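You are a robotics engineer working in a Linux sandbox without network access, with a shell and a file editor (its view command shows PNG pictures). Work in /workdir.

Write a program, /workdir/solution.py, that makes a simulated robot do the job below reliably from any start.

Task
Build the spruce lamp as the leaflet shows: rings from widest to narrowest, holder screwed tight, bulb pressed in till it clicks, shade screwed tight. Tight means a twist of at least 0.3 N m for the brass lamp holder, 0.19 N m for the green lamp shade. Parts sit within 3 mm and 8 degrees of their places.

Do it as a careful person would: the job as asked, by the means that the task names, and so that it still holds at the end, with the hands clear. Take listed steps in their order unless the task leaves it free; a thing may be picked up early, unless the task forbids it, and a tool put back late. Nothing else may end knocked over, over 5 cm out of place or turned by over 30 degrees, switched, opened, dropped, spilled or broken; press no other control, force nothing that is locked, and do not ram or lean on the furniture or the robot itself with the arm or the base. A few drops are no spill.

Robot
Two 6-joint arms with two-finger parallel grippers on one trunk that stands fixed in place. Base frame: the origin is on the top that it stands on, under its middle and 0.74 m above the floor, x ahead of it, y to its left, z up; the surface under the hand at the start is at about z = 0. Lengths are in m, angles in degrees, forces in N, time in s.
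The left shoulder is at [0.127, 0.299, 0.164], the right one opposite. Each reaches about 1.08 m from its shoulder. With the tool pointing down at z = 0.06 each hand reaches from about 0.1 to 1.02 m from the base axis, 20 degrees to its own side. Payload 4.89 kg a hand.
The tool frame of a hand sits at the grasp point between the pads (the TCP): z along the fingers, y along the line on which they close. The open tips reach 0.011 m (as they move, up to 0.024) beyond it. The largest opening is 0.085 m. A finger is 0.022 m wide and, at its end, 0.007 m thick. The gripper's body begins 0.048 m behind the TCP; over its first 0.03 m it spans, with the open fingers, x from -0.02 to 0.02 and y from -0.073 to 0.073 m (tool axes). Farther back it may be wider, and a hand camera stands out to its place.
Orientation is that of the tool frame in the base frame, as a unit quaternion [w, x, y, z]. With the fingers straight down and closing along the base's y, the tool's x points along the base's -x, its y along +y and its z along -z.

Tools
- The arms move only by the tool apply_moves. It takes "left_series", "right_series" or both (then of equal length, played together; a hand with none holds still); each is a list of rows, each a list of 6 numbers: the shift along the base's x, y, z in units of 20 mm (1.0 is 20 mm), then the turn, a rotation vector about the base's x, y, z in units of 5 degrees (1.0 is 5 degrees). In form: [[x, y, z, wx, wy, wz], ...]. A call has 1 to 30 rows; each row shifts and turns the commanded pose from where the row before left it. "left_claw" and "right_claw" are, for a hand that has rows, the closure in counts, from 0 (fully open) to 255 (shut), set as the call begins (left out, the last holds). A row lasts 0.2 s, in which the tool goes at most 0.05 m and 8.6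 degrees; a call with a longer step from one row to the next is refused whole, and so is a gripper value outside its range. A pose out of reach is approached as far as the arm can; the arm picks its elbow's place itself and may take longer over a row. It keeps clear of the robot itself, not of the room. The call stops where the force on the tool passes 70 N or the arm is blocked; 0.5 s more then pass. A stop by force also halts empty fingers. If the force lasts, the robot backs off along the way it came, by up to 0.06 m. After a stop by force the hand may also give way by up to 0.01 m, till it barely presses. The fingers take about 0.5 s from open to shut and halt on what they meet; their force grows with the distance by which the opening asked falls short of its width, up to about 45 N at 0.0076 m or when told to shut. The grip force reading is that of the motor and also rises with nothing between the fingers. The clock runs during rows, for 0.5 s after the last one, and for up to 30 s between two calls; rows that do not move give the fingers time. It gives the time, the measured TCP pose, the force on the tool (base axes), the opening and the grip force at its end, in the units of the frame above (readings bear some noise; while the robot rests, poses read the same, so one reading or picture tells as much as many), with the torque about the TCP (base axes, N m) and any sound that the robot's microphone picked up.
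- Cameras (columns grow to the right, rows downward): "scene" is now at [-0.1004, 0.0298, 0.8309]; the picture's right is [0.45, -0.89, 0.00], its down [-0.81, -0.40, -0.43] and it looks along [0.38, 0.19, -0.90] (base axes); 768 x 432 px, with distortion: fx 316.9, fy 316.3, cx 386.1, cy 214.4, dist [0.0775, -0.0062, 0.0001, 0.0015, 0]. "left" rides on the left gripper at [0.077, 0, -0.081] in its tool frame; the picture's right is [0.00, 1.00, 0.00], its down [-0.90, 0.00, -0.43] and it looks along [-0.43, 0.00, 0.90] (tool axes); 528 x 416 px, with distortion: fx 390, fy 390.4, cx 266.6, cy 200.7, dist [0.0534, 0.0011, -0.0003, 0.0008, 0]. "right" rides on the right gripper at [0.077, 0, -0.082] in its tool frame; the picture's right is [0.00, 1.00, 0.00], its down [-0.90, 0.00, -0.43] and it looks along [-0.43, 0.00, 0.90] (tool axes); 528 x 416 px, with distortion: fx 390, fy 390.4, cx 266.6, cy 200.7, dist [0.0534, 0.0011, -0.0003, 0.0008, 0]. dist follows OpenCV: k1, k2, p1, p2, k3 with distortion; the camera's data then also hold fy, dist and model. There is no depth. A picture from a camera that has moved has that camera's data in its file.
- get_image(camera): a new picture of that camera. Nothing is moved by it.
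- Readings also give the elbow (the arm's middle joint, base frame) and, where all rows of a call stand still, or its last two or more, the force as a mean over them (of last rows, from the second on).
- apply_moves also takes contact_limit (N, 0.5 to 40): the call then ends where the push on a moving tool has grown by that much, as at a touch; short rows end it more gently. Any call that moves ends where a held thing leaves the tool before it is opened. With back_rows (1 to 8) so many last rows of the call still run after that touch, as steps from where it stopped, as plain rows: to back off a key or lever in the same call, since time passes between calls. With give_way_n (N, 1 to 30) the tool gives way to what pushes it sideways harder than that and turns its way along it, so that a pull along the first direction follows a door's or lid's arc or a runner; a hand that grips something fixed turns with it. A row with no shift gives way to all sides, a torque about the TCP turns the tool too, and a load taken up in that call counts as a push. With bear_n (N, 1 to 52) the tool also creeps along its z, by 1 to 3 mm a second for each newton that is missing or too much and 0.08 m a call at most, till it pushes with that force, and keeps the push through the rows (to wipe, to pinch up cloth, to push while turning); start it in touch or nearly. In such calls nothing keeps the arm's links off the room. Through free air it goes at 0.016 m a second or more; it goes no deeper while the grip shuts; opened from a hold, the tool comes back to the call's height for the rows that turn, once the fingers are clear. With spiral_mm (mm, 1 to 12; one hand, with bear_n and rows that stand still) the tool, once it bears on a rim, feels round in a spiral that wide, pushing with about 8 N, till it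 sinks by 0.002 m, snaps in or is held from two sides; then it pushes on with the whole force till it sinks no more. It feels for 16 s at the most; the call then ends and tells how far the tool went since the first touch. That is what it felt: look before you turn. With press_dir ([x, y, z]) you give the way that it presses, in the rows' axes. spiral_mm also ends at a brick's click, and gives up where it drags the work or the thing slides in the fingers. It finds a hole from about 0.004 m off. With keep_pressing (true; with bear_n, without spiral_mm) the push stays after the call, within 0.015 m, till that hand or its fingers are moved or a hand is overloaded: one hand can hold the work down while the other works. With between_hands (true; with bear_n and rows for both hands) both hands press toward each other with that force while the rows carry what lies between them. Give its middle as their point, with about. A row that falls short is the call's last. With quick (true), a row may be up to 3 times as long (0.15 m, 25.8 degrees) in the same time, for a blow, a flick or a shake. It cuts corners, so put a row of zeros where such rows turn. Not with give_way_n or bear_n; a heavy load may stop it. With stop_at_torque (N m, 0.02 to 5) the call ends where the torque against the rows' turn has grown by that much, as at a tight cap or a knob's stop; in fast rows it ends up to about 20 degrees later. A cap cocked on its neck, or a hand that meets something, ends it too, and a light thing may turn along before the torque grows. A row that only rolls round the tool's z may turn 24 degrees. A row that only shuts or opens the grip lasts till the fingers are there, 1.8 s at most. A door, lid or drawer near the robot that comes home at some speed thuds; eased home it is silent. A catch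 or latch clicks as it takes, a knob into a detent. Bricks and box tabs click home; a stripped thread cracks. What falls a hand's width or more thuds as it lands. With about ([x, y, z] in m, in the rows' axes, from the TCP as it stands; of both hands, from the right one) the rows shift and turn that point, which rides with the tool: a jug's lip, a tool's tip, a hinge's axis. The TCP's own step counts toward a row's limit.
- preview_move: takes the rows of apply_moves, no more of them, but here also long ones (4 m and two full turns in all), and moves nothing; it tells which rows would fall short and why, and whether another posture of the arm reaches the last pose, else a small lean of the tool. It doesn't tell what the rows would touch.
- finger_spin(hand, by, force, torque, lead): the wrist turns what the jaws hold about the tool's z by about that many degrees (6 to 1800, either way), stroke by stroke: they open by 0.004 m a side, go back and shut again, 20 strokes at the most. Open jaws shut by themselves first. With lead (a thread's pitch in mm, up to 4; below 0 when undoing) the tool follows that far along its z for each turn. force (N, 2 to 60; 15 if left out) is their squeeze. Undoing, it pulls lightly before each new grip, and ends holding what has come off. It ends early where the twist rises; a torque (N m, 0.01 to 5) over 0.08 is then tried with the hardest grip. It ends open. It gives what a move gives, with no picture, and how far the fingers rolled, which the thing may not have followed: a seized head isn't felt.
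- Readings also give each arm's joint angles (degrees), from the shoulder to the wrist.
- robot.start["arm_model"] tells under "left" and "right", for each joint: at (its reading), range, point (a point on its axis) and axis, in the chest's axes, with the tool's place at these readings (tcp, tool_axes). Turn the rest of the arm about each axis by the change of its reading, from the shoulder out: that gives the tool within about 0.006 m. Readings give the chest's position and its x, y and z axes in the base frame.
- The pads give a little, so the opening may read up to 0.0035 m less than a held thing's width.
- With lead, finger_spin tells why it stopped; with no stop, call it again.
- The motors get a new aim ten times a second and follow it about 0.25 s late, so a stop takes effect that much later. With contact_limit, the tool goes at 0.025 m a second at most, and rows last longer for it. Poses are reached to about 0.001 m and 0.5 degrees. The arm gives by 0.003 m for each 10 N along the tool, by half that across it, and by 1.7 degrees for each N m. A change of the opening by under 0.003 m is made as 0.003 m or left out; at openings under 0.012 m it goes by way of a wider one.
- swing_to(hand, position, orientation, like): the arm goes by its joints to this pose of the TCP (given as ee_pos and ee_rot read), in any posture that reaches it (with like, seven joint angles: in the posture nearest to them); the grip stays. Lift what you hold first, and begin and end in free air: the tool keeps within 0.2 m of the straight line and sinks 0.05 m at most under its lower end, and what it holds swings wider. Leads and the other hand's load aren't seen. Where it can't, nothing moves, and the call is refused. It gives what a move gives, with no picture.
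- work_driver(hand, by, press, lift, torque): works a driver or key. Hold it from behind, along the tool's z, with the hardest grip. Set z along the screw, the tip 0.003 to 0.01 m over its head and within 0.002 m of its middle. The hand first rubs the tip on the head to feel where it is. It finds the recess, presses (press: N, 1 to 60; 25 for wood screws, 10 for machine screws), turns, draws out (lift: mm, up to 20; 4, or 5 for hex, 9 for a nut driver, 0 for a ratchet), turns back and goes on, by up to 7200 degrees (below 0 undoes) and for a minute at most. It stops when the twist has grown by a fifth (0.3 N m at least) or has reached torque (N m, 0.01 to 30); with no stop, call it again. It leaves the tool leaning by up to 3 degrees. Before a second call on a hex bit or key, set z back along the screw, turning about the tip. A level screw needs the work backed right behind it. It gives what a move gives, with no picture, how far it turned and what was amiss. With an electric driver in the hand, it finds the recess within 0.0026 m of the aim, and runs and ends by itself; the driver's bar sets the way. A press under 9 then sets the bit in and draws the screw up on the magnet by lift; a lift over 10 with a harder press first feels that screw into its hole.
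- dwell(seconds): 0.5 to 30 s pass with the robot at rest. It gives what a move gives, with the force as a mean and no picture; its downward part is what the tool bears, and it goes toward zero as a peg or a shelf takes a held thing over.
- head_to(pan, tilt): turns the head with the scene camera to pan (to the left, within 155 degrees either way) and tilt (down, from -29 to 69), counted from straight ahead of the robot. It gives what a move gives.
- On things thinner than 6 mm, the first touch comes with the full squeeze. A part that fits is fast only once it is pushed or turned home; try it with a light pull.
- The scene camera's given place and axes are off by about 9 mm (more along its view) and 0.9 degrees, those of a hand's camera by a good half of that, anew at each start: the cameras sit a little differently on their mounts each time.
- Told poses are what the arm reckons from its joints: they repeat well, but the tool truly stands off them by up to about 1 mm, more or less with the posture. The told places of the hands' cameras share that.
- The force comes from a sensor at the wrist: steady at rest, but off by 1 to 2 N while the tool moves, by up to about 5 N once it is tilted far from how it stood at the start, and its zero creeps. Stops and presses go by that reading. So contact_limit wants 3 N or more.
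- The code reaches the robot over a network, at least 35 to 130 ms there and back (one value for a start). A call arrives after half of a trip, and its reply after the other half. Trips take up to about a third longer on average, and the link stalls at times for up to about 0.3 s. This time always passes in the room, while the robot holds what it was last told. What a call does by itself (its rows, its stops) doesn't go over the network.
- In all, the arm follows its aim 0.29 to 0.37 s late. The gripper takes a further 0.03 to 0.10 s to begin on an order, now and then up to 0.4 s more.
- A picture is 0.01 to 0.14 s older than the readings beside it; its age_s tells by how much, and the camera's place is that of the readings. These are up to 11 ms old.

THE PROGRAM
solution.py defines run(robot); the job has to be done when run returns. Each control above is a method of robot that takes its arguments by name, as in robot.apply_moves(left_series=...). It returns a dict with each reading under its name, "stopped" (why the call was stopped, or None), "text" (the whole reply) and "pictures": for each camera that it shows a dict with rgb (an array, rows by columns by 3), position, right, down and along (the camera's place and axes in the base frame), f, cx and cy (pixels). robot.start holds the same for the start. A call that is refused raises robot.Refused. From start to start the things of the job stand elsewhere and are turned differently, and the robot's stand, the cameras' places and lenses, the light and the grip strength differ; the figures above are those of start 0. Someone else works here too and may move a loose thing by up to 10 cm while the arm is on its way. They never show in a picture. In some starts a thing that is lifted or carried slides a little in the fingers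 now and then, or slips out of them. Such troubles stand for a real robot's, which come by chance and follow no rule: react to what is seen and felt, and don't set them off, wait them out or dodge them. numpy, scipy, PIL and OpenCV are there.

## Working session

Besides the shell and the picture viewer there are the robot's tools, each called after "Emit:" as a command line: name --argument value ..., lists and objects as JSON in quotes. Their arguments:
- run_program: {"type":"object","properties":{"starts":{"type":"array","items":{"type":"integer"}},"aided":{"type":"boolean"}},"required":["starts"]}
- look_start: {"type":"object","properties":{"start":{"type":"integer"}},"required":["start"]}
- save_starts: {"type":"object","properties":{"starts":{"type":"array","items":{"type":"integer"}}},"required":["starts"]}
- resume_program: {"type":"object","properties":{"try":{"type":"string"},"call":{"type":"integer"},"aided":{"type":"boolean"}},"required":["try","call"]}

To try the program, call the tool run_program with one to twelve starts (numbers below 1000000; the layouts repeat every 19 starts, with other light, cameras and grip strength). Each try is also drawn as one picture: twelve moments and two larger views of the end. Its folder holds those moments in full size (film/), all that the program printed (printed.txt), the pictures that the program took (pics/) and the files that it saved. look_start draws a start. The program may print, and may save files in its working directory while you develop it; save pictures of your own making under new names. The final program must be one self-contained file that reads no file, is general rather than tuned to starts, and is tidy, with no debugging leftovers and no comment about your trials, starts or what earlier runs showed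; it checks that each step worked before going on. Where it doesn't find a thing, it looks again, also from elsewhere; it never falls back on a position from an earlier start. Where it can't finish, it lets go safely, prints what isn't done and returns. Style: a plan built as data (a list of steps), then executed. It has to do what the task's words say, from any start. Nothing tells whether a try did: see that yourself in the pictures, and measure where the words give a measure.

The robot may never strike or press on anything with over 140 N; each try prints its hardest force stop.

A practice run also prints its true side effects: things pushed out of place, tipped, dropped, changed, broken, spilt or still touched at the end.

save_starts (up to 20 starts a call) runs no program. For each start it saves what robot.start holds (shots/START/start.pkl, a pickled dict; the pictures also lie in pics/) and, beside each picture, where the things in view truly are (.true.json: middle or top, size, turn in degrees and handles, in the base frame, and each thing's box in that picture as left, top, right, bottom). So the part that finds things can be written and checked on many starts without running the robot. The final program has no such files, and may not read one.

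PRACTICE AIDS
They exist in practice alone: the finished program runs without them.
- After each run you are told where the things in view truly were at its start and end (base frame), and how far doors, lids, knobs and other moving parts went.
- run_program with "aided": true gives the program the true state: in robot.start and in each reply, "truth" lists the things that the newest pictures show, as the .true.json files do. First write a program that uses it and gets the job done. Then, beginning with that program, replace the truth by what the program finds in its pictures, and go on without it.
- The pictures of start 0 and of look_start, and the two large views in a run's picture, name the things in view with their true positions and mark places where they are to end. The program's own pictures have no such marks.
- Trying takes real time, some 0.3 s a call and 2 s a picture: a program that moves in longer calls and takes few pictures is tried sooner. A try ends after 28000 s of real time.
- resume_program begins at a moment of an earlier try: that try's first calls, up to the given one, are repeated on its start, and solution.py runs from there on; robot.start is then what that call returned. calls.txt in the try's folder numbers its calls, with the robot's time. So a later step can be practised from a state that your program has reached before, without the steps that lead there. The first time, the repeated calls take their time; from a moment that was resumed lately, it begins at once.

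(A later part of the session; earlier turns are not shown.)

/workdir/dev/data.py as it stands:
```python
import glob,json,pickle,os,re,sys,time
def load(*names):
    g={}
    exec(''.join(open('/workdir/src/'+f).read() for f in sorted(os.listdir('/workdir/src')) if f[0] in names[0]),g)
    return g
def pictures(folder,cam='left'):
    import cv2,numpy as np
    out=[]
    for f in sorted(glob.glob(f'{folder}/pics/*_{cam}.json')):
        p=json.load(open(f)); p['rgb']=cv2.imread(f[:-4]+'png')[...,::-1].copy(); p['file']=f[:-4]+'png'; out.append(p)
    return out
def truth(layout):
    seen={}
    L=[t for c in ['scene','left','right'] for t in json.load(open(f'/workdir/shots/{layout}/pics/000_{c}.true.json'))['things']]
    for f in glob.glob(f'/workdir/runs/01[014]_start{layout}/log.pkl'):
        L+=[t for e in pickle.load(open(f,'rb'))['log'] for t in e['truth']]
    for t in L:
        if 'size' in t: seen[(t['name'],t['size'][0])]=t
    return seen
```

Emit:
run_program --starts '[0,2,3,4,5,7,8,10,11,14,16,17]' --aided true

```text
start 0: the program ran to its end; ended at 477 s after 350 calls; force stops 0; side effects: none; picture: runs/015_start0/film.png
truly, at the start (base frame, m): porcelain scale ring middle [0.453, 0.3, 0.02], turned 127.0 degrees; porcelain scale ring middle [0.095, 0.091, 0.02], turned -176.0 degrees; porcelain scale ring middle [0.118, 0.233, 0.02], turned -115.0 degrees; porcelain scale ring middle [0.43, 0.409, 0.02], turned 55.0 degrees; brass lamp holder middle [0.317, 0.115, 0.026], turned -179.0 degrees; yellow push-in bulb middle [0.276, 0.054, 0.021], turned -166.0 degrees; green lamp shade middle [0.237, 0.002, 0.042], turned 38.0 degrees; lamp leaflet middle [0.503, 0.063, 0.133], turned -133.0 degrees; lamp work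 board middle [0.298, 0.241, 0.01], turned -134.0 degrees; lamp foot middle [0.277, 0.262, 0.078], turned -134.0 degrees
truly, at the end (base frame, m): porcelain scale ring middle [0.277, 0.262, 0.042], turned 116.0 degrees; porcelain scale ring middle [0.277, 0.262, 0.058], turned -116.0 degrees; porcelain scale ring middle [0.277, 0.262, 0.074], turned 164.0 degrees; porcelain scale ring middle [0.277, 0.262, 0.09], turned -125.0 degrees; porcelain scale ring middle [0.277, 0.262, 0.106], turned -85.0 degrees; brass lamp holder middle [0.277, 0.262, 0.144], turned 161.0 degrees; yellow push-in bulb middle [0.277, 0.262, 0.17], turned -16.0 degrees; green lamp shade middle [0.277, 0.262, 0.173], turned 76.0 degrees
The lamp is built.

start 2: the program ran to its end; ended at 317 s after 207 calls; force stops 0; side effects: none; picture: runs/015_start2/film.png
truly, at the start (base frame, m): porcelain scale ring middle [0.341, 0.405, 0.02], turned -16.0 degrees; porcelain scale ring middle [0.049, 0.127, 0.02], turned -33.0 degrees; porcelain scale ring middle [0.543, 0.302, 0.015], turned -33.0 degrees; porcelain scale ring middle [0.437, 0.317, 0.02], turned 53.0 degrees; porcelain scale ring middle [0.072, 0.209, 0.02], turned -133.0 degrees; porcelain scale ring middle [0.444, 0.465, 0.02], turned 85.0 degrees; brass lamp holder middle [0.386, 0.152, 0.02], turned 179.0 degrees; yellow push-in bulb middle [0.122, 0.059, 0.021], turned 163.0 degrees; green lamp shade middle [0.287, 0.153, 0.042], turned -143.0 degrees; lamp leaflet middle [0.467, 0.034, 0.133], turned -137.0 degrees; lamp foot middle [0.248, 0.267, 0.078], turned -137.0 degrees; lamp work board middle [0.269, 0.246, 0.01], turned -137.0 degrees
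truly, at the end (base frame, m): porcelain scale ring middle [0.248, 0.267, 0.042], turned -45.0 degrees; porcelain scale ring middle [0.049, 0.127, 0.02], turned -33.0 degrees; porcelain scale ring middle [0.543, 0.302, 0.015], turned -33.0 degrees; porcelain scale ring middle [0.437, 0.317, 0.02], turned 53.0 degrees; porcelain scale ring middle [0.072, 0.209, 0.02], turned -133.0 degrees; porcelain scale ring middle [0.444, 0.465, 0.02], turned 85.0 degrees; brass lamp holder middle [0.386, 0.152, 0.02], turned 179.0 degrees; yellow push-in bulb middle [0.119, 0.059, 0.021], turned 164.0 degrees; green lamp shade middle [0.287, 0.153, 0.042], turned -143.0 degrees
put ring 1 on the post: the ring 1 is not seen in its place
put ring 1 on the post: a part is no longer where it was seen
put ring 1 on the post: the left hand stopped on its way: stopped in row 12 (left hand): the force on the tool changed by as much as was asked; the commanded pose now lies on the row's line, as far along as the tool got
put ring 1 on the post: a part is no longer where it was seen
put ring 1 on the post: the left hand stopped on its way: stopped in row 10 (left hand): the force on the tool changed by as much as was asked; the commanded pose now lies on the row's line, as far along as the tool got
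put ring 1 on the post: a part is no longer where it was seen
Not done: put ring 1 on the post; put ring 2 on the post; put ring 3 on the post; put ring 4 on the post; put ring 5 on the post; put ring 6 on the post; put the holder on the post; screw the holder tight; put the bulb in the holder; press the bulb in till it clicks; put the shade on the holder; screw the shade tight; take the hands away

start 3: the program ran to its end; ended at 459 s after 324 calls; force stops 0; side effects: none; picture: runs/015_start3/film.png
truly, at the start (base frame, m): porcelain scale ring middle [0.439, 0.3, 0.02], turned -160.0 degrees; porcelain scale ring middle [0.349, 0.407, 0.02], turned 25.0 degrees; porcelain scale ring middle [0.54, 0.309, 0.02], turned -37.0 degrees; porcelain scale ring middle [0.516, 0.426, 0.02], turned 25.0 degrees; brass lamp holder middle [0.444, 0.172, 0.021], turned -172.0 degrees; yellow push-in bulb middle [0.381, 0.237, 0.021], turned -162.0 degrees; green lamp shade middle [0.34, 0.121, 0.042], turned -125.0 degrees; lamp leaflet middle [0.452, -0.019, 0.133], turned -136.0 degrees; lamp work board middle [0.304, 0.238, 0.01], turned -135.0 degrees; lamp foot middle [0.283, 0.259, 0.078], turned -135.0 degrees
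truly, at the end (base frame, m): porcelain scale ring middle [0.283, 0.259, 0.042], turned -176.0 degrees; porcelain scale ring middle [0.283, 0.259, 0.058], turned 61.0 degrees; porcelain scale ring middle [0.283, 0.259, 0.074], turned -8.0 degrees; porcelain scale ring middle [0.283, 0.259, 0.09], turned -51.0 degrees; porcelain scale ring middle [0.283, 0.259, 0.106], turned 27.0 degrees; brass lamp holder middle [0.283, 0.259, 0.144], turned -179.0 degrees; yellow push-in bulb middle [0.283, 0.259, 0.17], turned -23.0 degrees; green lamp shade middle [0.283, 0.259, 0.173], turned -114.0 degrees
The lamp is built.

start 4: the program ran to its end; ended at 479 s after 350 calls; force stops 0; side effects: none; picture: runs/015_start4/film.png
truly, at the start (base frame, m): porcelain scale ring middle [0.564, 0.332, 0.02], turned 90.0 degrees; porcelain scale ring middle [0.155, 0.125, 0.02], turned -121.0 degrees; porcelain scale ring middle [0.423, 0.381, 0.02], turned -46.0 degrees; porcelain scale ring middle [0.253, 0.315, 0.02], turned 145.0 degrees; porcelain scale ring middle [0.062, 0.117, 0.02], turned -39.0 degrees; porcelain scale ring middle [0.481, 0.353, 0.02], turned -5.0 degrees; brass lamp holder middle [0.419, 0.16, 0.026], turned -52.0 degrees; yellow push-in bulb middle [0.362, 0.012, 0.009], turned 115.0 degrees; green lamp shade middle [0.182, -0.043, 0.042], turned 115.0 degrees; lamp leaflet middle [0.518, 0.019, 0.133], turned -133.0 degrees; lamp foot middle [0.292, 0.226, 0.078], turned -133.0 degrees; lamp work board middle [0.314, 0.206, 0.01], turned -133.0 degrees; water jug middle [0.781, 0.89, 0.173], turned -113.0 degrees
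truly, at the end (base frame, m): porcelain scale ring middle [0.291, 0.226, 0.042], turned 76.0 degrees; porcelain scale ring middle [0.292, 0.226, 0.058], turned -89.0 degrees; porcelain scale ring middle [0.292, 0.226, 0.074], turned -80.0 degrees; porcelain scale ring middle [0.292, 0.225, 0.09], turned 133.0 degrees; porcelain scale ring middle [0.292, 0.226, 0.106], turned 31.0 degrees; porcelain scale ring middle [0.42, 0.408, 0.02], turned 24.0 degrees; brass lamp holder middle [0.419, 0.16, 0.026], turned -52.0 degrees; yellow push-in bulb middle [0.362, 0.012, 0.009], turned 115.0 degrees; green lamp shade middle [0.182, -0.043, 0.042], turned 115.0 degrees
put ring 6 on the post: the ring 6 is not seen in the fingers
put ring 6 on the post: the top of the lamp is not where it was
put ring 6 on the post: the fingers closed to 0.0000 m, which is not the ring 6's width
put ring 6 on the post: the ring 6 is not seen in the fingers
put ring 6 on the post: the top of the lamp is not where it was
put ring 6 on the post: the top of the lamp is not where it was
Not done: put ring 6 on the post; put the holder on the post; screw the holder tight; put the bulb in the holder; press the bulb in till it clicks; put the shade on the holder; screw the shade tight; take the hands away

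start 5: the program ran to its end; ended at 496 s after 310 calls; force stops 0; side effects: none; picture: runs/015_start5/film.png
truly, at the start (base frame, m): porcelain scale ring middle [0.372, 0.379, 0.02], turned 138.0 degrees; porcelain scale ring middle [0.024, 0.145, 0.02], turned -99.0 degrees; porcelain scale ring middle [0.529, 0.459, 0.02], turned -158.0 degrees; porcelain scale ring middle [0.185, 0.376, 0.016], turned -68.0 degrees; porcelain scale ring middle [0.296, 0.494, 0.02], turned 146.0 degrees; porcelain scale ring middle [0.214, 0.426, 0.013], turned 45.0 degrees; brass lamp holder middle [0.43, 0.265, 0.026], turned -3.0 degrees; yellow push-in bulb middle [0.289, 0.1, 0.021], turned -135.0 degrees; green lamp shade middle [0.142, 0.059, 0.042], turned -47.0 degrees; lamp leaflet middle [0.573, 0.184, 0.133], turned -128.0 degrees; lamp work board middle [0.297, 0.29, 0.01], turned -129.0 degrees; lamp foot middle [0.274, 0.309, 0.078], turned -129.0 degrees
truly, at the end (base frame, m): porcelain scale ring middle [0.273, 0.309, 0.042], turned 116.0 degrees; porcelain scale ring middle [0.274, 0.309, 0.058], turned -23.0 degrees; porcelain scale ring middle [0.274, 0.309, 0.074], turned -179.0 degrees; porcelain scale ring middle [0.185, 0.377, 0.016], turned -68.0 degrees; porcelain scale ring middle [0.296, 0.494, 0.02], turned 146.0 degrees; porcelain scale ring middle [0.214, 0.426, 0.013], turned 45.0 degrees; brass lamp holder middle [0.43, 0.265, 0.026], turned -3.0 degrees; yellow push-in bulb middle [0.288, 0.098, 0.021], turned -134.0 degrees; green lamp shade middle [0.142, 0.059, 0.042], turned -47.0 degrees
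put ring 1 on the post: the fingers closed to 0.0000 m, which is not the ring 1's width
put ring 4 on the post: the right hand stopped on its way: the pose is out of reach
put ring 4 on the post: the left hand stopped on its way: stopped in row 3 (left hand): the force on the tool changed by as much as was asked; the commanded pose now lies on the row's line, as far along as the tool got
put ring 4 on the post: the right hand has no free way to [0.2 0.4 0.1]
put ring 4 on the post: the right hand stopped on its way: stopped in row 11 (right hand): the force on the tool changed by as much as was asked; the commanded pose now lies on the row's line, as far along as the tool got
put ring 4 on the post: the left hand stopped on its way: stopped in row 5 (left hand): the force on the tool changed by as much as was asked; the commanded pose now lies on the row's line, as far along as the tool got
put ring 4 on the post: the right hand has no free way to [0.2 0.4 0.1]
Not done: put ring 4 on the post; put ring 5 on the post; put ring 6 on the post; put the holder on the post; screw the holder tight; put the bulb in the holder; press the bulb in till it clicks; put the shade on the holder; screw the shade tight; take the hands away

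start 7: the program ran to its end; ended at 520 s after 339 calls; force stops 0; side effects: none; picture: runs/015_start7/film.png
truly, at the start (base frame, m): porcelain scale ring middle [0.586, 0.386, 0.016], turned -13.0 degrees; porcelain scale ring middle [0.014, 0.159, 0.018], turned -95.0 degrees; porcelain scale ring middle [0.486, 0.48, 0.019], turned 60.0 degrees; porcelain scale ring middle [0.51, 0.279, 0.02], turned -159.0 degrees; porcelain scale ring middle [0.206, 0.131, 0.02], turned 89.0 degrees; porcelain scale ring middle [0.436, 0.376, 0.02], turned -30.0 degrees; brass lamp holder middle [0.373, 0.215, 0.026], turned -9.0 degrees; yellow push-in bulb middle [0.267, 0.037, 0.021], turned 104.0 degrees; green lamp shade middle [0.342, 0.04, 0.034], turned -32.0 degrees; lamp leaflet middle [0.494, 0.013, 0.133], turned -138.0 degrees; lamp work board middle [0.298, 0.236, 0.01], turned -137.0 degrees; lamp foot middle [0.277, 0.258, 0.078], turned -137.0 degrees
truly, at the end (base frame, m): porcelain scale ring middle [0.277, 0.258, 0.042], turned -36.0 degrees; porcelain scale ring middle [0.278, 0.258, 0.058], turned -31.0 degrees; porcelain scale ring middle [0.277, 0.258, 0.074], turned 28.0 degrees; porcelain scale ring middle [0.278, 0.258, 0.09], turned -150.0 degrees; porcelain scale ring middle [0.278, 0.258, 0.106], turned 118.0 degrees; brass lamp holder middle [0.277, 0.258, 0.144], turned -13.0 degrees; yellow push-in bulb middle [0.277, 0.258, 0.17], turned -5.0 degrees; green lamp shade middle [0.277, 0.258, 0.173], turned 25.0 degrees
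The lamp is built.

start 8: the program ran to its end; ended at 624 s after 441 calls; force stops 0; side effects: none; picture: runs/015_start8/film.png
truly, at the start (base frame, m): porcelain scale ring middle [0.503, 0.497, 0.02], turned 116.0 degrees; porcelain scale ring middle [0.095, 0.093, 0.017], turned -125.0 degrees; porcelain scale ring middle [0.537, 0.279, 0.02], turned 157.0 degrees; porcelain scale ring middle [0.42, 0.339, 0.02], turned 117.0 degrees; porcelain scale ring middle [0.62, 0.325, 0.013], turned 37.0 degrees; brass lamp holder middle [0.438, 0.148, 0.014], turned -146.0 degrees; yellow push-in bulb middle [0.427, 0.26, 0.021], turned 71.0 degrees; green lamp shade middle [0.234, 0.118, 0.042], turned 141.0 degrees; lamp leaflet middle [0.533, 0.057, 0.133], turned -140.0 degrees
truly, at the end (base frame, m): porcelain scale ring middle [0.325, 0.301, 0.042], turned 93.0 degrees; porcelain scale ring middle [0.325, 0.301, 0.058], turned -14.0 degrees; porcelain scale ring middle [0.325, 0.301, 0.074], turned -61.0 degrees; porcelain scale ring middle [0.325, 0.301, 0.09], turned 160.0 degrees; porcelain scale ring middle [0.325, 0.301, 0.106], turned 111.0 degrees; porcelain scale ring middle [0.424, 0.371, 0.02], turned -128.0 degrees; brass lamp holder middle [0.438, 0.148, 0.014], turned -146.0 degrees; yellow push-in bulb middle [0.427, 0.26, 0.021], turned 71.0 degrees; green lamp shade middle [0.234, 0.118, 0.042], turned 141.0 degrees
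put ring 6 on the post: the ring 6 is not seen in the fingers
put ring 6 on the post: the top of the lamp is not where it was
put ring 6 on the post: the top of the lamp is not where it was
put ring 6 on the post: the top of the lamp is not where it was
put ring 6 on the post: the top of the lamp is not where it was
put ring 6 on the post: the top of the lamp is not where it was
Not done: put ring 6 on the post; put the holder on the post; screw the holder tight; put the bulb in the holder; press the bulb in till it clicks; put the shade on the holder; screw the shade tight; take the hands away

start 10: the program ran to its end; ended at 1673 s after 1097 calls; force stops 0; side effects: none; picture: runs/015_start10/film.png
truly, at the start (base frame, m): porcelain scale ring middle [0.329, 0.44, 0.016], turned 21.0 degrees; porcelain scale ring middle [0.198, 0.21, 0.02], turned 146.0 degrees; porcelain scale ring middle [0.594, 0.373, 0.02], turned 29.0 degrees; porcelain scale ring middle [0.612, 0.463, 0.015], turned -76.0 degrees; porcelain scale ring middle [0.55, 0.497, 0.02], turned 169.0 degrees; brass lamp holder middle [0.397, 0.145, 0.026], turned -10.0 degrees; yellow push-in bulb middle [0.387, 0.248, 0.021], turned 90.0 degrees; green lamp shade middle [0.268, 0.048, 0.042], turned -119.0 degrees; lamp foot middle [0.34, 0.299, 0.078], turned -139.0 degrees; lamp leaflet middle [0.536, 0.066, 0.133], turned -140.0 degrees; lamp work board middle [0.36, 0.277, 0.01], turned -139.0 degrees
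truly, at the end (base frame, m): porcelain scale ring middle [0.34, 0.299, 0.042], turned -90.0 degrees; porcelain scale ring middle [0.34, 0.299, 0.058], turned 170.0 degrees; porcelain scale ring middle [0.34, 0.298, 0.074], turned 23.0 degrees; porcelain scale ring middle [0.34, 0.298, 0.09], turned -104.0 degrees; porcelain scale ring middle [0.268, 0.168, 0.02], turned 2.0 degrees; porcelain scale ring middle [0.55, 0.497, 0.02], turned 169.0 degrees; brass lamp holder middle [0.397, 0.145, 0.026], turned -10.0 degrees; yellow push-in bulb middle [0.387, 0.248, 0.021], turned 90.0 degrees; green lamp shade middle [0.268, 0.048, 0.042], turned -119.0 degrees
put ring 1 on the post: a part is no longer where it was seen
put ring 5 on the post: the ring 5 does not come to lie well
put ring 5 on the post: the ring 5 does not come to lie well
put ring 5 on the post: the ring 5 does not come to lie well
put ring 5 on the post: the ring 5 does not come to lie well
put ring 5 on the post: the ring 5 does not come to lie well
put ring 5 on the post: the top of the lamp is not where it was
Not done: put ring 5 on the post; put ring 6 on the post; put the holder on the post; screw the holder tight; put the bulb in the holder; press the bulb in till it clicks; put the shade on the holder; screw the shade tight; take the hands away

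start 11: the program ran to its end; ended at 472 s after 331 calls; force stops 0; side effects: none; picture: runs/015_start11/film.png
truly, at the start (base frame, m): porcelain scale ring middle [0.516, 0.339, 0.018], turned 121.0 degrees; porcelain scale ring middle [0.051, 0.176, 0.02], turned 20.0 degrees; porcelain scale ring middle [0.375, 0.407, 0.02], turned 38.0 degrees; porcelain scale ring middle [0.251, 0.227, 0.02], turned -99.0 degrees; porcelain scale ring middle [0.143, 0.283, 0.02], turned -100.0 degrees; brass lamp holder middle [0.328, 0.078, 0.014], turned 38.0 degrees; yellow push-in bulb middle [0.415, 0.239, 0.021], turned 132.0 degrees; green lamp shade middle [0.349, 0.18, 0.042], turned 7.0 degrees; lamp leaflet middle [0.536, 0.112, 0.133], turned -128.0 degrees; lamp foot middle [0.291, 0.324, 0.078], turned -129.0 degrees; lamp work board middle [0.314, 0.305, 0.01], turned -129.0 degrees
truly, at the end (base frame, m): porcelain scale ring middle [0.291, 0.324, 0.042], turned 136.0 degrees; porcelain scale ring middle [0.291, 0.324, 0.058], turned 87.0 degrees; porcelain scale ring middle [0.291, 0.324, 0.074], turned 24.0 degrees; porcelain scale ring middle [0.291, 0.324, 0.09], turned -90.0 degrees; porcelain scale ring middle [0.291, 0.324, 0.106], turned -56.0 degrees; brass lamp holder middle [0.291, 0.324, 0.144], turned 64.0 degrees; yellow push-in bulb middle [0.291, 0.324, 0.17], turned 8.0 degrees; green lamp shade middle [0.291, 0.324, 0.173], turned 32.0 degrees
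The lamp is built.

start 14: the program ran to its end; ended at 676 s after 456 calls; force stops 3, the hardest at 229 N; side effects: none; picture: runs/015_start14/film.png
truly, at the start (base frame, m): porcelain scale ring middle [0.364, 0.44, 0.02], turned -105.0 degrees; porcelain scale ring middle [0.152, 0.235, 0.02], turned -34.0 degrees; porcelain scale ring middle [0.586, 0.483, 0.02], turned -132.0 degrees; porcelain scale ring middle [0.587, 0.324, 0.02], turned -136.0 degrees; porcelain scale ring middle [0.449, 0.397, 0.02], turned -86.0 degrees; porcelain scale ring middle [0.629, 0.408, 0.02], turned 55.0 degrees; brass lamp holder middle [0.534, 0.272, 0.026], turned 83.0 degrees; yellow push-in bulb middle [0.466, 0.176, 0.009], turned 149.0 degrees; green lamp shade middle [0.349, 0.152, 0.042], turned 11.0 degrees; lamp foot middle [0.348, 0.306, 0.078], turned -139.0 degrees; lamp leaflet middle [0.501, 0.004, 0.133], turned -140.0 degrees; lamp work board middle [0.368, 0.283, 0.01], turned -139.0 degrees
truly, at the end (base frame, m): porcelain scale ring middle [0.348, 0.305, 0.042], turned -133.0 degrees; porcelain scale ring middle [0.348, 0.305, 0.058], turned -15.0 degrees; porcelain scale ring middle [0.348, 0.306, 0.074], turned -150.0 degrees; porcelain scale ring middle [0.348, 0.306, 0.09], turned -144.0 degrees; porcelain scale ring middle [0.348, 0.306, 0.106], turned -100.0 degrees; porcelain scale ring middle [0.348, 0.306, 0.122], turned 42.0 degrees; brass lamp holder middle [0.348, 0.306, 0.144], turned 55.0 degrees; yellow push-in bulb middle [0.212, 0.096, 0.021], turned 45.0 degrees; green lamp shade middle [0.349, 0.152, 0.042], turned 11.0 degrees
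put the bulb in the holder: the top of the lamp is not where it was
put the bulb in the holder: the left hand stopped on its way: stopped in row 16 (left hand): the force on the tool passed its limit at 229 N (the readings are from after the stop); the commanded pose is now the measured one
put the bulb in the holder: the left hand stopped on its way: stopped in row 6 (left hand): the force on the tool passed its limit at 107 N (the readings are from after the stop); the commanded pose is now the measured one
put the bulb in the holder: the top of the lamp is not where it was
put the bulb in the holder: the left hand stopped on its way: stopped in row 15 (left hand): the force on the tool passed its limit at 105 N (the readings are from after the stop); the commanded pose is now the measured one
put the bulb in the holder: the top of the lamp is not where it was
Not done: put the bulb in the holder; press the bulb in till it clicks; put the shade on the holder; screw the shade tight; take the hands away

start 16: the program ran to its end; ended at 655 s after 451 calls; force stops 4, the hardest at 119 N; side effects: none; picture: runs/015_start16/film.png
truly, at the start (base frame, m): porcelain scale ring middle [0.547, 0.41, 0.019], turned 126.0 degrees; porcelain scale ring middle [0.018, 0.148, 0.015], turned -144.0 degrees; porcelain scale ring middle [0.518, 0.227, 0.02], turned 34.0 degrees; porcelain scale ring middle [0.16, 0.247, 0.02], turned 39.0 degrees; porcelain scale ring middle [0.08, 0.193, 0.016], turned -108.0 degrees; porcelain scale ring middle [0.441, 0.431, 0.02], turned -103.0 degrees; brass lamp holder middle [0.261, -0.034, 0.02], turned 113.0 degrees; yellow push-in bulb middle [0.282, 0.141, 0.021], turned 76.0 degrees; green lamp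 shade middle [0.386, 0.134, 0.042], turned -12.0 degrees; lamp leaflet middle [0.567, 0.051, 0.133], turned -141.0 degrees; lamp work board middle [0.313, 0.215, 0.01], turned -138.0 degrees; lamp foot middle [0.294, 0.237, 0.078], turned -138.0 degrees
truly, at the end (base frame, m): porcelain scale ring middle [0.294, 0.237, 0.047], turned 97.0 degrees; porcelain scale ring middle [0.292, 0.236, 0.063], turned -84.0 degrees; porcelain scale ring middle [0.291, 0.235, 0.079], turned 28.0 degrees; porcelain scale ring middle [0.29, 0.235, 0.095], turned 47.0 degrees; porcelain scale ring middle [0.289, 0.234, 0.11], turned -40.0 degrees; porcelain scale ring middle [0.287, 0.233, 0.126], turned -138.0 degrees; brass lamp holder middle [0.285, 0.233, 0.148], turned 138.0 degrees; yellow push-in bulb middle [0.404, 0.322, 0.021], turned 105.0 degrees; green lamp shade middle [0.386, 0.134, 0.042], turned -12.0 degrees
put the bulb in the holder: the left hand stopped on its way: stopped in row 16 (left hand): the force on the tool passed its limit at 119 N (the readings are from after the stop); the commanded pose is now the measured one
put the bulb in the holder: the left hand stopped on its way: stopped in row 8 (left hand): the force on the tool passed its limit at 92 N (the readings are from after the stop); the commanded pose is now the measured one
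put the bulb in the holder: the left hand stopped on its way: stopped in row 11 (left hand): the force on the tool passed its limit at 72 N (the readings are from after the stop); the commanded pose is now the measured one
put the bulb in the holder: the left hand stopped on its way: stopped in row 10 (left hand): the force on the tool passed its limit at 78 N (the readings are from after the stop); the commanded pose is now the measured one
put the bulb in the holder: the fingers closed to 0.0000 m, which is not the bulb's width
put the bulb in the holder: the top of the lamp is not where it was
Not done: put the bulb in the holder; press the bulb in till it clicks; put the shade on the holder; screw the shade tight; take the hands away

start 17: the program ran to its end; ended at 399 s after 288 calls; force stops 2, the hardest at 79 N; side effects: lp ring0 is still touched; lp ring4 is still touched; picture: runs/015_start17/film.png
truly, at the start (base frame, m): porcelain scale ring middle [0.584, 0.231, 0.016], turned 151.0 degrees; porcelain scale ring middle [0.117, 0.133, 0.02], turned 44.0 degrees; porcelain scale ring middle [0.361, 0.393, 0.02], turned -69.0 degrees; porcelain scale ring middle [0.562, 0.322, 0.02], turned -43.0 degrees; porcelain scale ring middle [0.161, 0.254, 0.016], turned -104.0 degrees; porcelain scale ring middle [0.538, 0.47, 0.02], turned 95.0 degrees; brass lamp holder middle [0.29, -0.01, 0.02], turned 8.0 degrees; yellow push-in bulb middle [0.357, 0.09, 0.021], turned 175.0 degrees; green lamp shade middle [0.249, 0.1, 0.042], turned -164.0 degrees; lamp leaflet middle [0.548, 0.002, 0.133], turned -140.0 degrees
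truly, at the end (base frame, m): porcelain scale ring middle [0.334, 0.244, 0.05], turned 159.0 degrees; porcelain scale ring middle [0.334, 0.244, 0.066], turned 87.0 degrees; porcelain scale ring middle [0.334, 0.244, 0.082], turned -88.0 degrees; porcelain scale ring middle [0.334, 0.244, 0.098], turned -40.0 degrees; porcelain scale ring middle [0.381, 0.25, 0.065], turned 164.0 degrees; brass lamp holder middle [0.29, -0.01, 0.02], turned 8.0 degrees; yellow push-in bulb middle [0.354, 0.09, 0.021], turned 175.0 degrees; green lamp shade middle [0.249, 0.1, 0.042], turned -164.0 degrees; lamp foot middle [0.334, 0.244, 0.086], turned -156.0 degrees; lamp work board middle [0.35, 0.228, 0.01], turned -141.0 degrees; lamp leaflet middle [0.548, 0.002, 0.133], turned -140.0 degrees
put ring 5 on the post: a part is no longer where it was seen
put ring 5 on the post: the top of the lamp is not where it was
put ring 5 on the post: the top of the lamp is not where it was
put ring 5 on the post: the top of the lamp is not where it was
put ring 5 on the post: the top of the lamp is not where it was
put ring 5 on the post: the left hand stopped on its way: stopped in row 8 (left hand): the force on the tool passed its limit at 70 N (the readings are from after the stop); the commanded pose is now the measured one
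Not done: put ring 5 on the post; put ring 6 on the post; put the holder on the post; screw the holder tight; put the bulb in the holder; press the bulb in till it clicks; put the shade on the holder; screw the shade tight; take the hands away
while clearing the hands: the left hand stopped on its way: stopped in row 7 (left hand): the force on the tool passed its limit at 79 N (the readings are from after the stop); the commanded pose is now the measured one
```

```bash
cd /workdir
for s in 14 16; do echo == $s; awk '/grasp_for_mounting.*(bulb|none)/{f=1} f' runs/015_start$s/log.txt | grep -v "^         " | cut -c1-210 | head -22; done; echo == 17; awk '/grasp_for_mounting.*ring 5/{f=1} f' runs/015_start17/log.txt | grep -v "^         [hbs]" | cut -c1-200 | head -24
```

```text
== 14
 336.1 grasp_for_mounting none
 377.2 sight_lamp #52 0.00 post [ -5.8 171.7]
 377.2 survey #52 fault [1.3 1.3 6.3] 
 377.2 grasp_for_mounting left bulb lean 11 in hand [-4.9 -0.  20.3] [56.4  0. ] spare 16
 392.8 send set_opening ['left_claw']   p [495.4 170.8  27.6] roll -108 F [0.1 0.3 0. ] Tz 0.06 w 0.0175
 394.7 measure_grip #54 bulb in hand [-5.8  0.1 20.4] [56.4 -0.3] tilt 90.7 score 0.56 err [-0.4  0.1 -0.5] true tilt 90
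 401.6 sight_lamp #55 0.04 post [ -5.8 171.7]
 401.6 PRINT put the bulb in the holder: the top of the lamp is not where it was
 411.9 send follow ['contact_limit'] stopped in row 11 (left hand): the force on the tool changed  p [206.9 102.3  44.4] roll -3 F [ 0.5 -0.5  0.5] Tz 0.04 w 0.0172
 440.2 sight_lamp #63 0.00 post [-175.9   23.8]
 440.2 survey #63 fault [1.2 1.3 6. ] 
 440.2 grasp_for_mounting left bulb lean 12 in hand [-4.9  0.  20.3] [56.4 -0. ] spare 16
 457.2 send set_opening ['left_claw']   p [206.8 100.8  40.5] roll -2 F [-0.1  0.3  0. ] Tz 0.03 w 0.0172
 458.9 measure_grip #65 bulb in hand [-4.5  0.1 21. ] [56.3  0. ] tilt 91.0 score 0.51 err [-0.8  0.9  0.2] true tilt 90
 463.1 send follow [] stopped in row 16 (left hand): the force on the tool passed   p [256.5 304.9 135.8] roll 1 F [ 4.7 -5.8 -5.2] Tz -0.62 w 0.0172
 463.1 PRINT put the bulb in the holder: the left hand stopped on its way: stopped in row 16 (left hand): the force on the tool passed its limit at 229 N (the readings are from after the stop); the commanded po
 467.7 send follow [] stopped in row 6 (left hand): the force on the tool passed i  p [315.5 325.5 142.5] roll -3 F [-3.6  0.7  3.3] Tz 0.01 w 0.0172
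 467.7 PRINT put the bulb in the holder: the left hand stopped on its way: stopped in row 6 (left hand): the force on the tool passed its limit at 107 N (the readings are from after the stop); the commanded pos
 476.2 send follow ['contact_limit'] stopped in row 12 (left hand): the force on the tool changed  p [407.6 375.6  40.8] roll -0 F [ 0.3 -0.1  0.1] Tz 0.04 w 0.0172
 505.4 sight_lamp #73 0.00 post [ -9.3 168.8]
 505.4 survey #73 fault [1.2 0.9 6.3] 
 505.4 grasp_for_mounting left bulb lean 9 in hand [-4.9  0.  20.3] [56.4 -0. ] spare 16
== 16
 324.9 grasp_for_mounting none
 324.9 grasp_for_moving left bulb lean 0 in hand [-0.  -0.  17.4] [ 0.  57.3] spare 16
 341.5 send set_opening ['left_claw']   p [282.3 140.6  38.3] roll 106 F [0.7 0.  1.2] Tz 0.01 w 0.0421
 343.4 measure_grip #46 bulb in hand [-4.2  0.4 18.5] [-2.4 57.2] tilt 92.3 score 0.70 err [ 0.4  0.4 -1.3] true tilt 89
 378.2 sight_lamp #54 0.00 post [-174.9   23.5]
 378.2 survey #54 fault [-2.3 -2.1  3.3] 
 378.2 grasp_for_mounting left bulb lean 9 in hand [-4.9  0.  20.3] [56.4 -0. ] spare 16
 394.4 send set_opening ['left_claw']   p [142.   72.9  41.6] roll 27 F [1.  0.4 0.5] Tz 0.0 w 0.0179
 396.1 measure_grip #56 bulb in hand [-5.   0.1 21. ] [56.6  0.4] tilt 90.1 score 0.56 err [ 0.2 -0.5  0.8] true tilt 90
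 400.4 send follow [] stopped in row 16 (left hand): the force on the tool passed   p [198.6 233.2 146. ] roll 3 F [1.4 0.  0.4] Tz 0.18 w 0.0177
 400.4 PRINT put the bulb in the holder: the left hand stopped on its way: stopped in row 16 (left hand): the force on the tool passed its limit at 119 N (the readings are from after the stop); the commanded po
 405.0 send follow [] stopped in row 8 (left hand): the force on the tool passed i  p [274.9 260.6 158.6] roll 4 F [-4.2  1.4  5.6] Tz 0.07 w 0.0177
 405.0 PRINT put the bulb in the holder: the left hand stopped on its way: stopped in row 8 (left hand): the force on the tool passed its limit at 92 N (the readings are from after the stop); the commanded pose
 441.6 sight_lamp #64 0.00 post [-175.7   22.3]
 441.6 survey #64 fault [-2.2 -2.5  3.6] 
 441.6 grasp_for_mounting left bulb lean 10 in hand [-4.9  0.  20.3] [56.4 -0. ] spare 16
 457.4 send set_opening ['left_claw']   p [397.2 319.4  41.1] roll 11 F [1.  0.4 0.5] Tz 0.01 w 0.0177
 459.1 measure_grip #66 bulb in hand [-5.   0.1 21.6] [56.5  0.1] tilt 90.5 score 0.54 err [ 0.6  0.1 -0.3] true tilt 90
 462.1 send follow [] stopped in row 11 (left hand): the force on the tool passed   p [289.3 261.8 105.4] roll 4 F [-0.2  5.5  2.5] Tz 0.11 w 0.0177
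 462.1 PRINT put the bulb in the holder: the left hand stopped on its way: stopped in row 11 (left hand): the force on the tool passed its limit at 72 N (the readings are from after the stop); the commanded pos
 499.1 sight_lamp #74 0.00 post [-172.2   25.8]
 499.1 survey #74 fault [-2.7 -2.4  3.3] 
== 17
 157.3 grasp_for_mounting left ring 5 lean 16 in hand [-6.   0.  18.4] [43.9 -0. ] spare 16
 160.9 PRINT put ring 5 on the post: a part is no longer where it was seen
 189.0 sight_lamp #36 0.00 post [ -1.5 172. ]
 189.0 survey #36 fault [ 5.8 -0.3  0.4] 
         ring 5 tilt 2.1 score 0.68 err [-0.5  0.5  0.9] true tilt 0
         ring 6 tilt 0.0 score 0.70 err [-0.2 -0.  -0. ] true tilt 0
 189.0 grasp_for_mounting left ring 5 lean 38 in hand [-6.   0.  18.4] [36.8 -0. ] spare 16
 207.5 send set_opening ['left_claw']   p [157.3 322.4  27.3] roll -19 F [-2.3 -1.3  1.6] Tz -0.22 w 0.0331
 209.2 measure_grip #38 ring 5 in hand [-6.   0.  17.9] [36.  0.] tilt 1.3 score 0.39 err [-0.  -0.5  1. ] true tilt 0
 213.4 sight_lamp #39 0.01 post [ -1.5 172. ]
 213.4 PRINT put ring 5 on the post: the top of the lamp is not where it was
 219.8 send follow ['contact_limit'] stopped in row 5 (left hand): the force on the tool changed   p [386.4 252.7  61.1] roll 3 F [-2.5  0.7  1.2] Tz 0.03 w 0.0331
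 248.6 sight_lamp #47 0.00 post [ -0.3 172.5]
 248.6 survey #47 fault [ 5.9 -0.7  0.7] 
         ring 5 tilt 3.7 score 0.64 err [ 0.2 -0.8  1.7] true tilt 0
         ring 6 tilt 2.4 score 0.74 err [-0.5 -0.8  0.8] true tilt 0
 248.6 grasp_for_mounting left ring 5 lean 4 in hand [ 0.   0.  13.4] [ 0. -0.] spare 16
 266.2 send set_opening ['left_claw']   p [377.8 253.2  57.4] roll -5 F [-1.2  0.2  3.8] Tz -0.04 w 0.0324
 268.2 measure_grip #49 ring 5 in hand [-0.7  0.  14.7] [-1.1 -0.1] tilt 2.3 score 0.40 err [-0.8  0.5  1.4] true tilt 0
 270.6 sight_lamp #50 0.02 post [ -0.3 172.5]
 270.6 PRINT put ring 5 on the post: the top of the lamp is not where it was
 276.7 send follow ['contact_limit'] stopped in row 5 (left hand): the force on the tool changed   p [379.1 253.7  58.1] roll 6 F [-0.3 -0.1  1.1] Tz 0.02 w 0.0324
 305.5 sight_lamp #58 0.00 post [  0.2 173. ]
 305.5 survey #58 fault [ 5.8 -0.9  0.6] 
```

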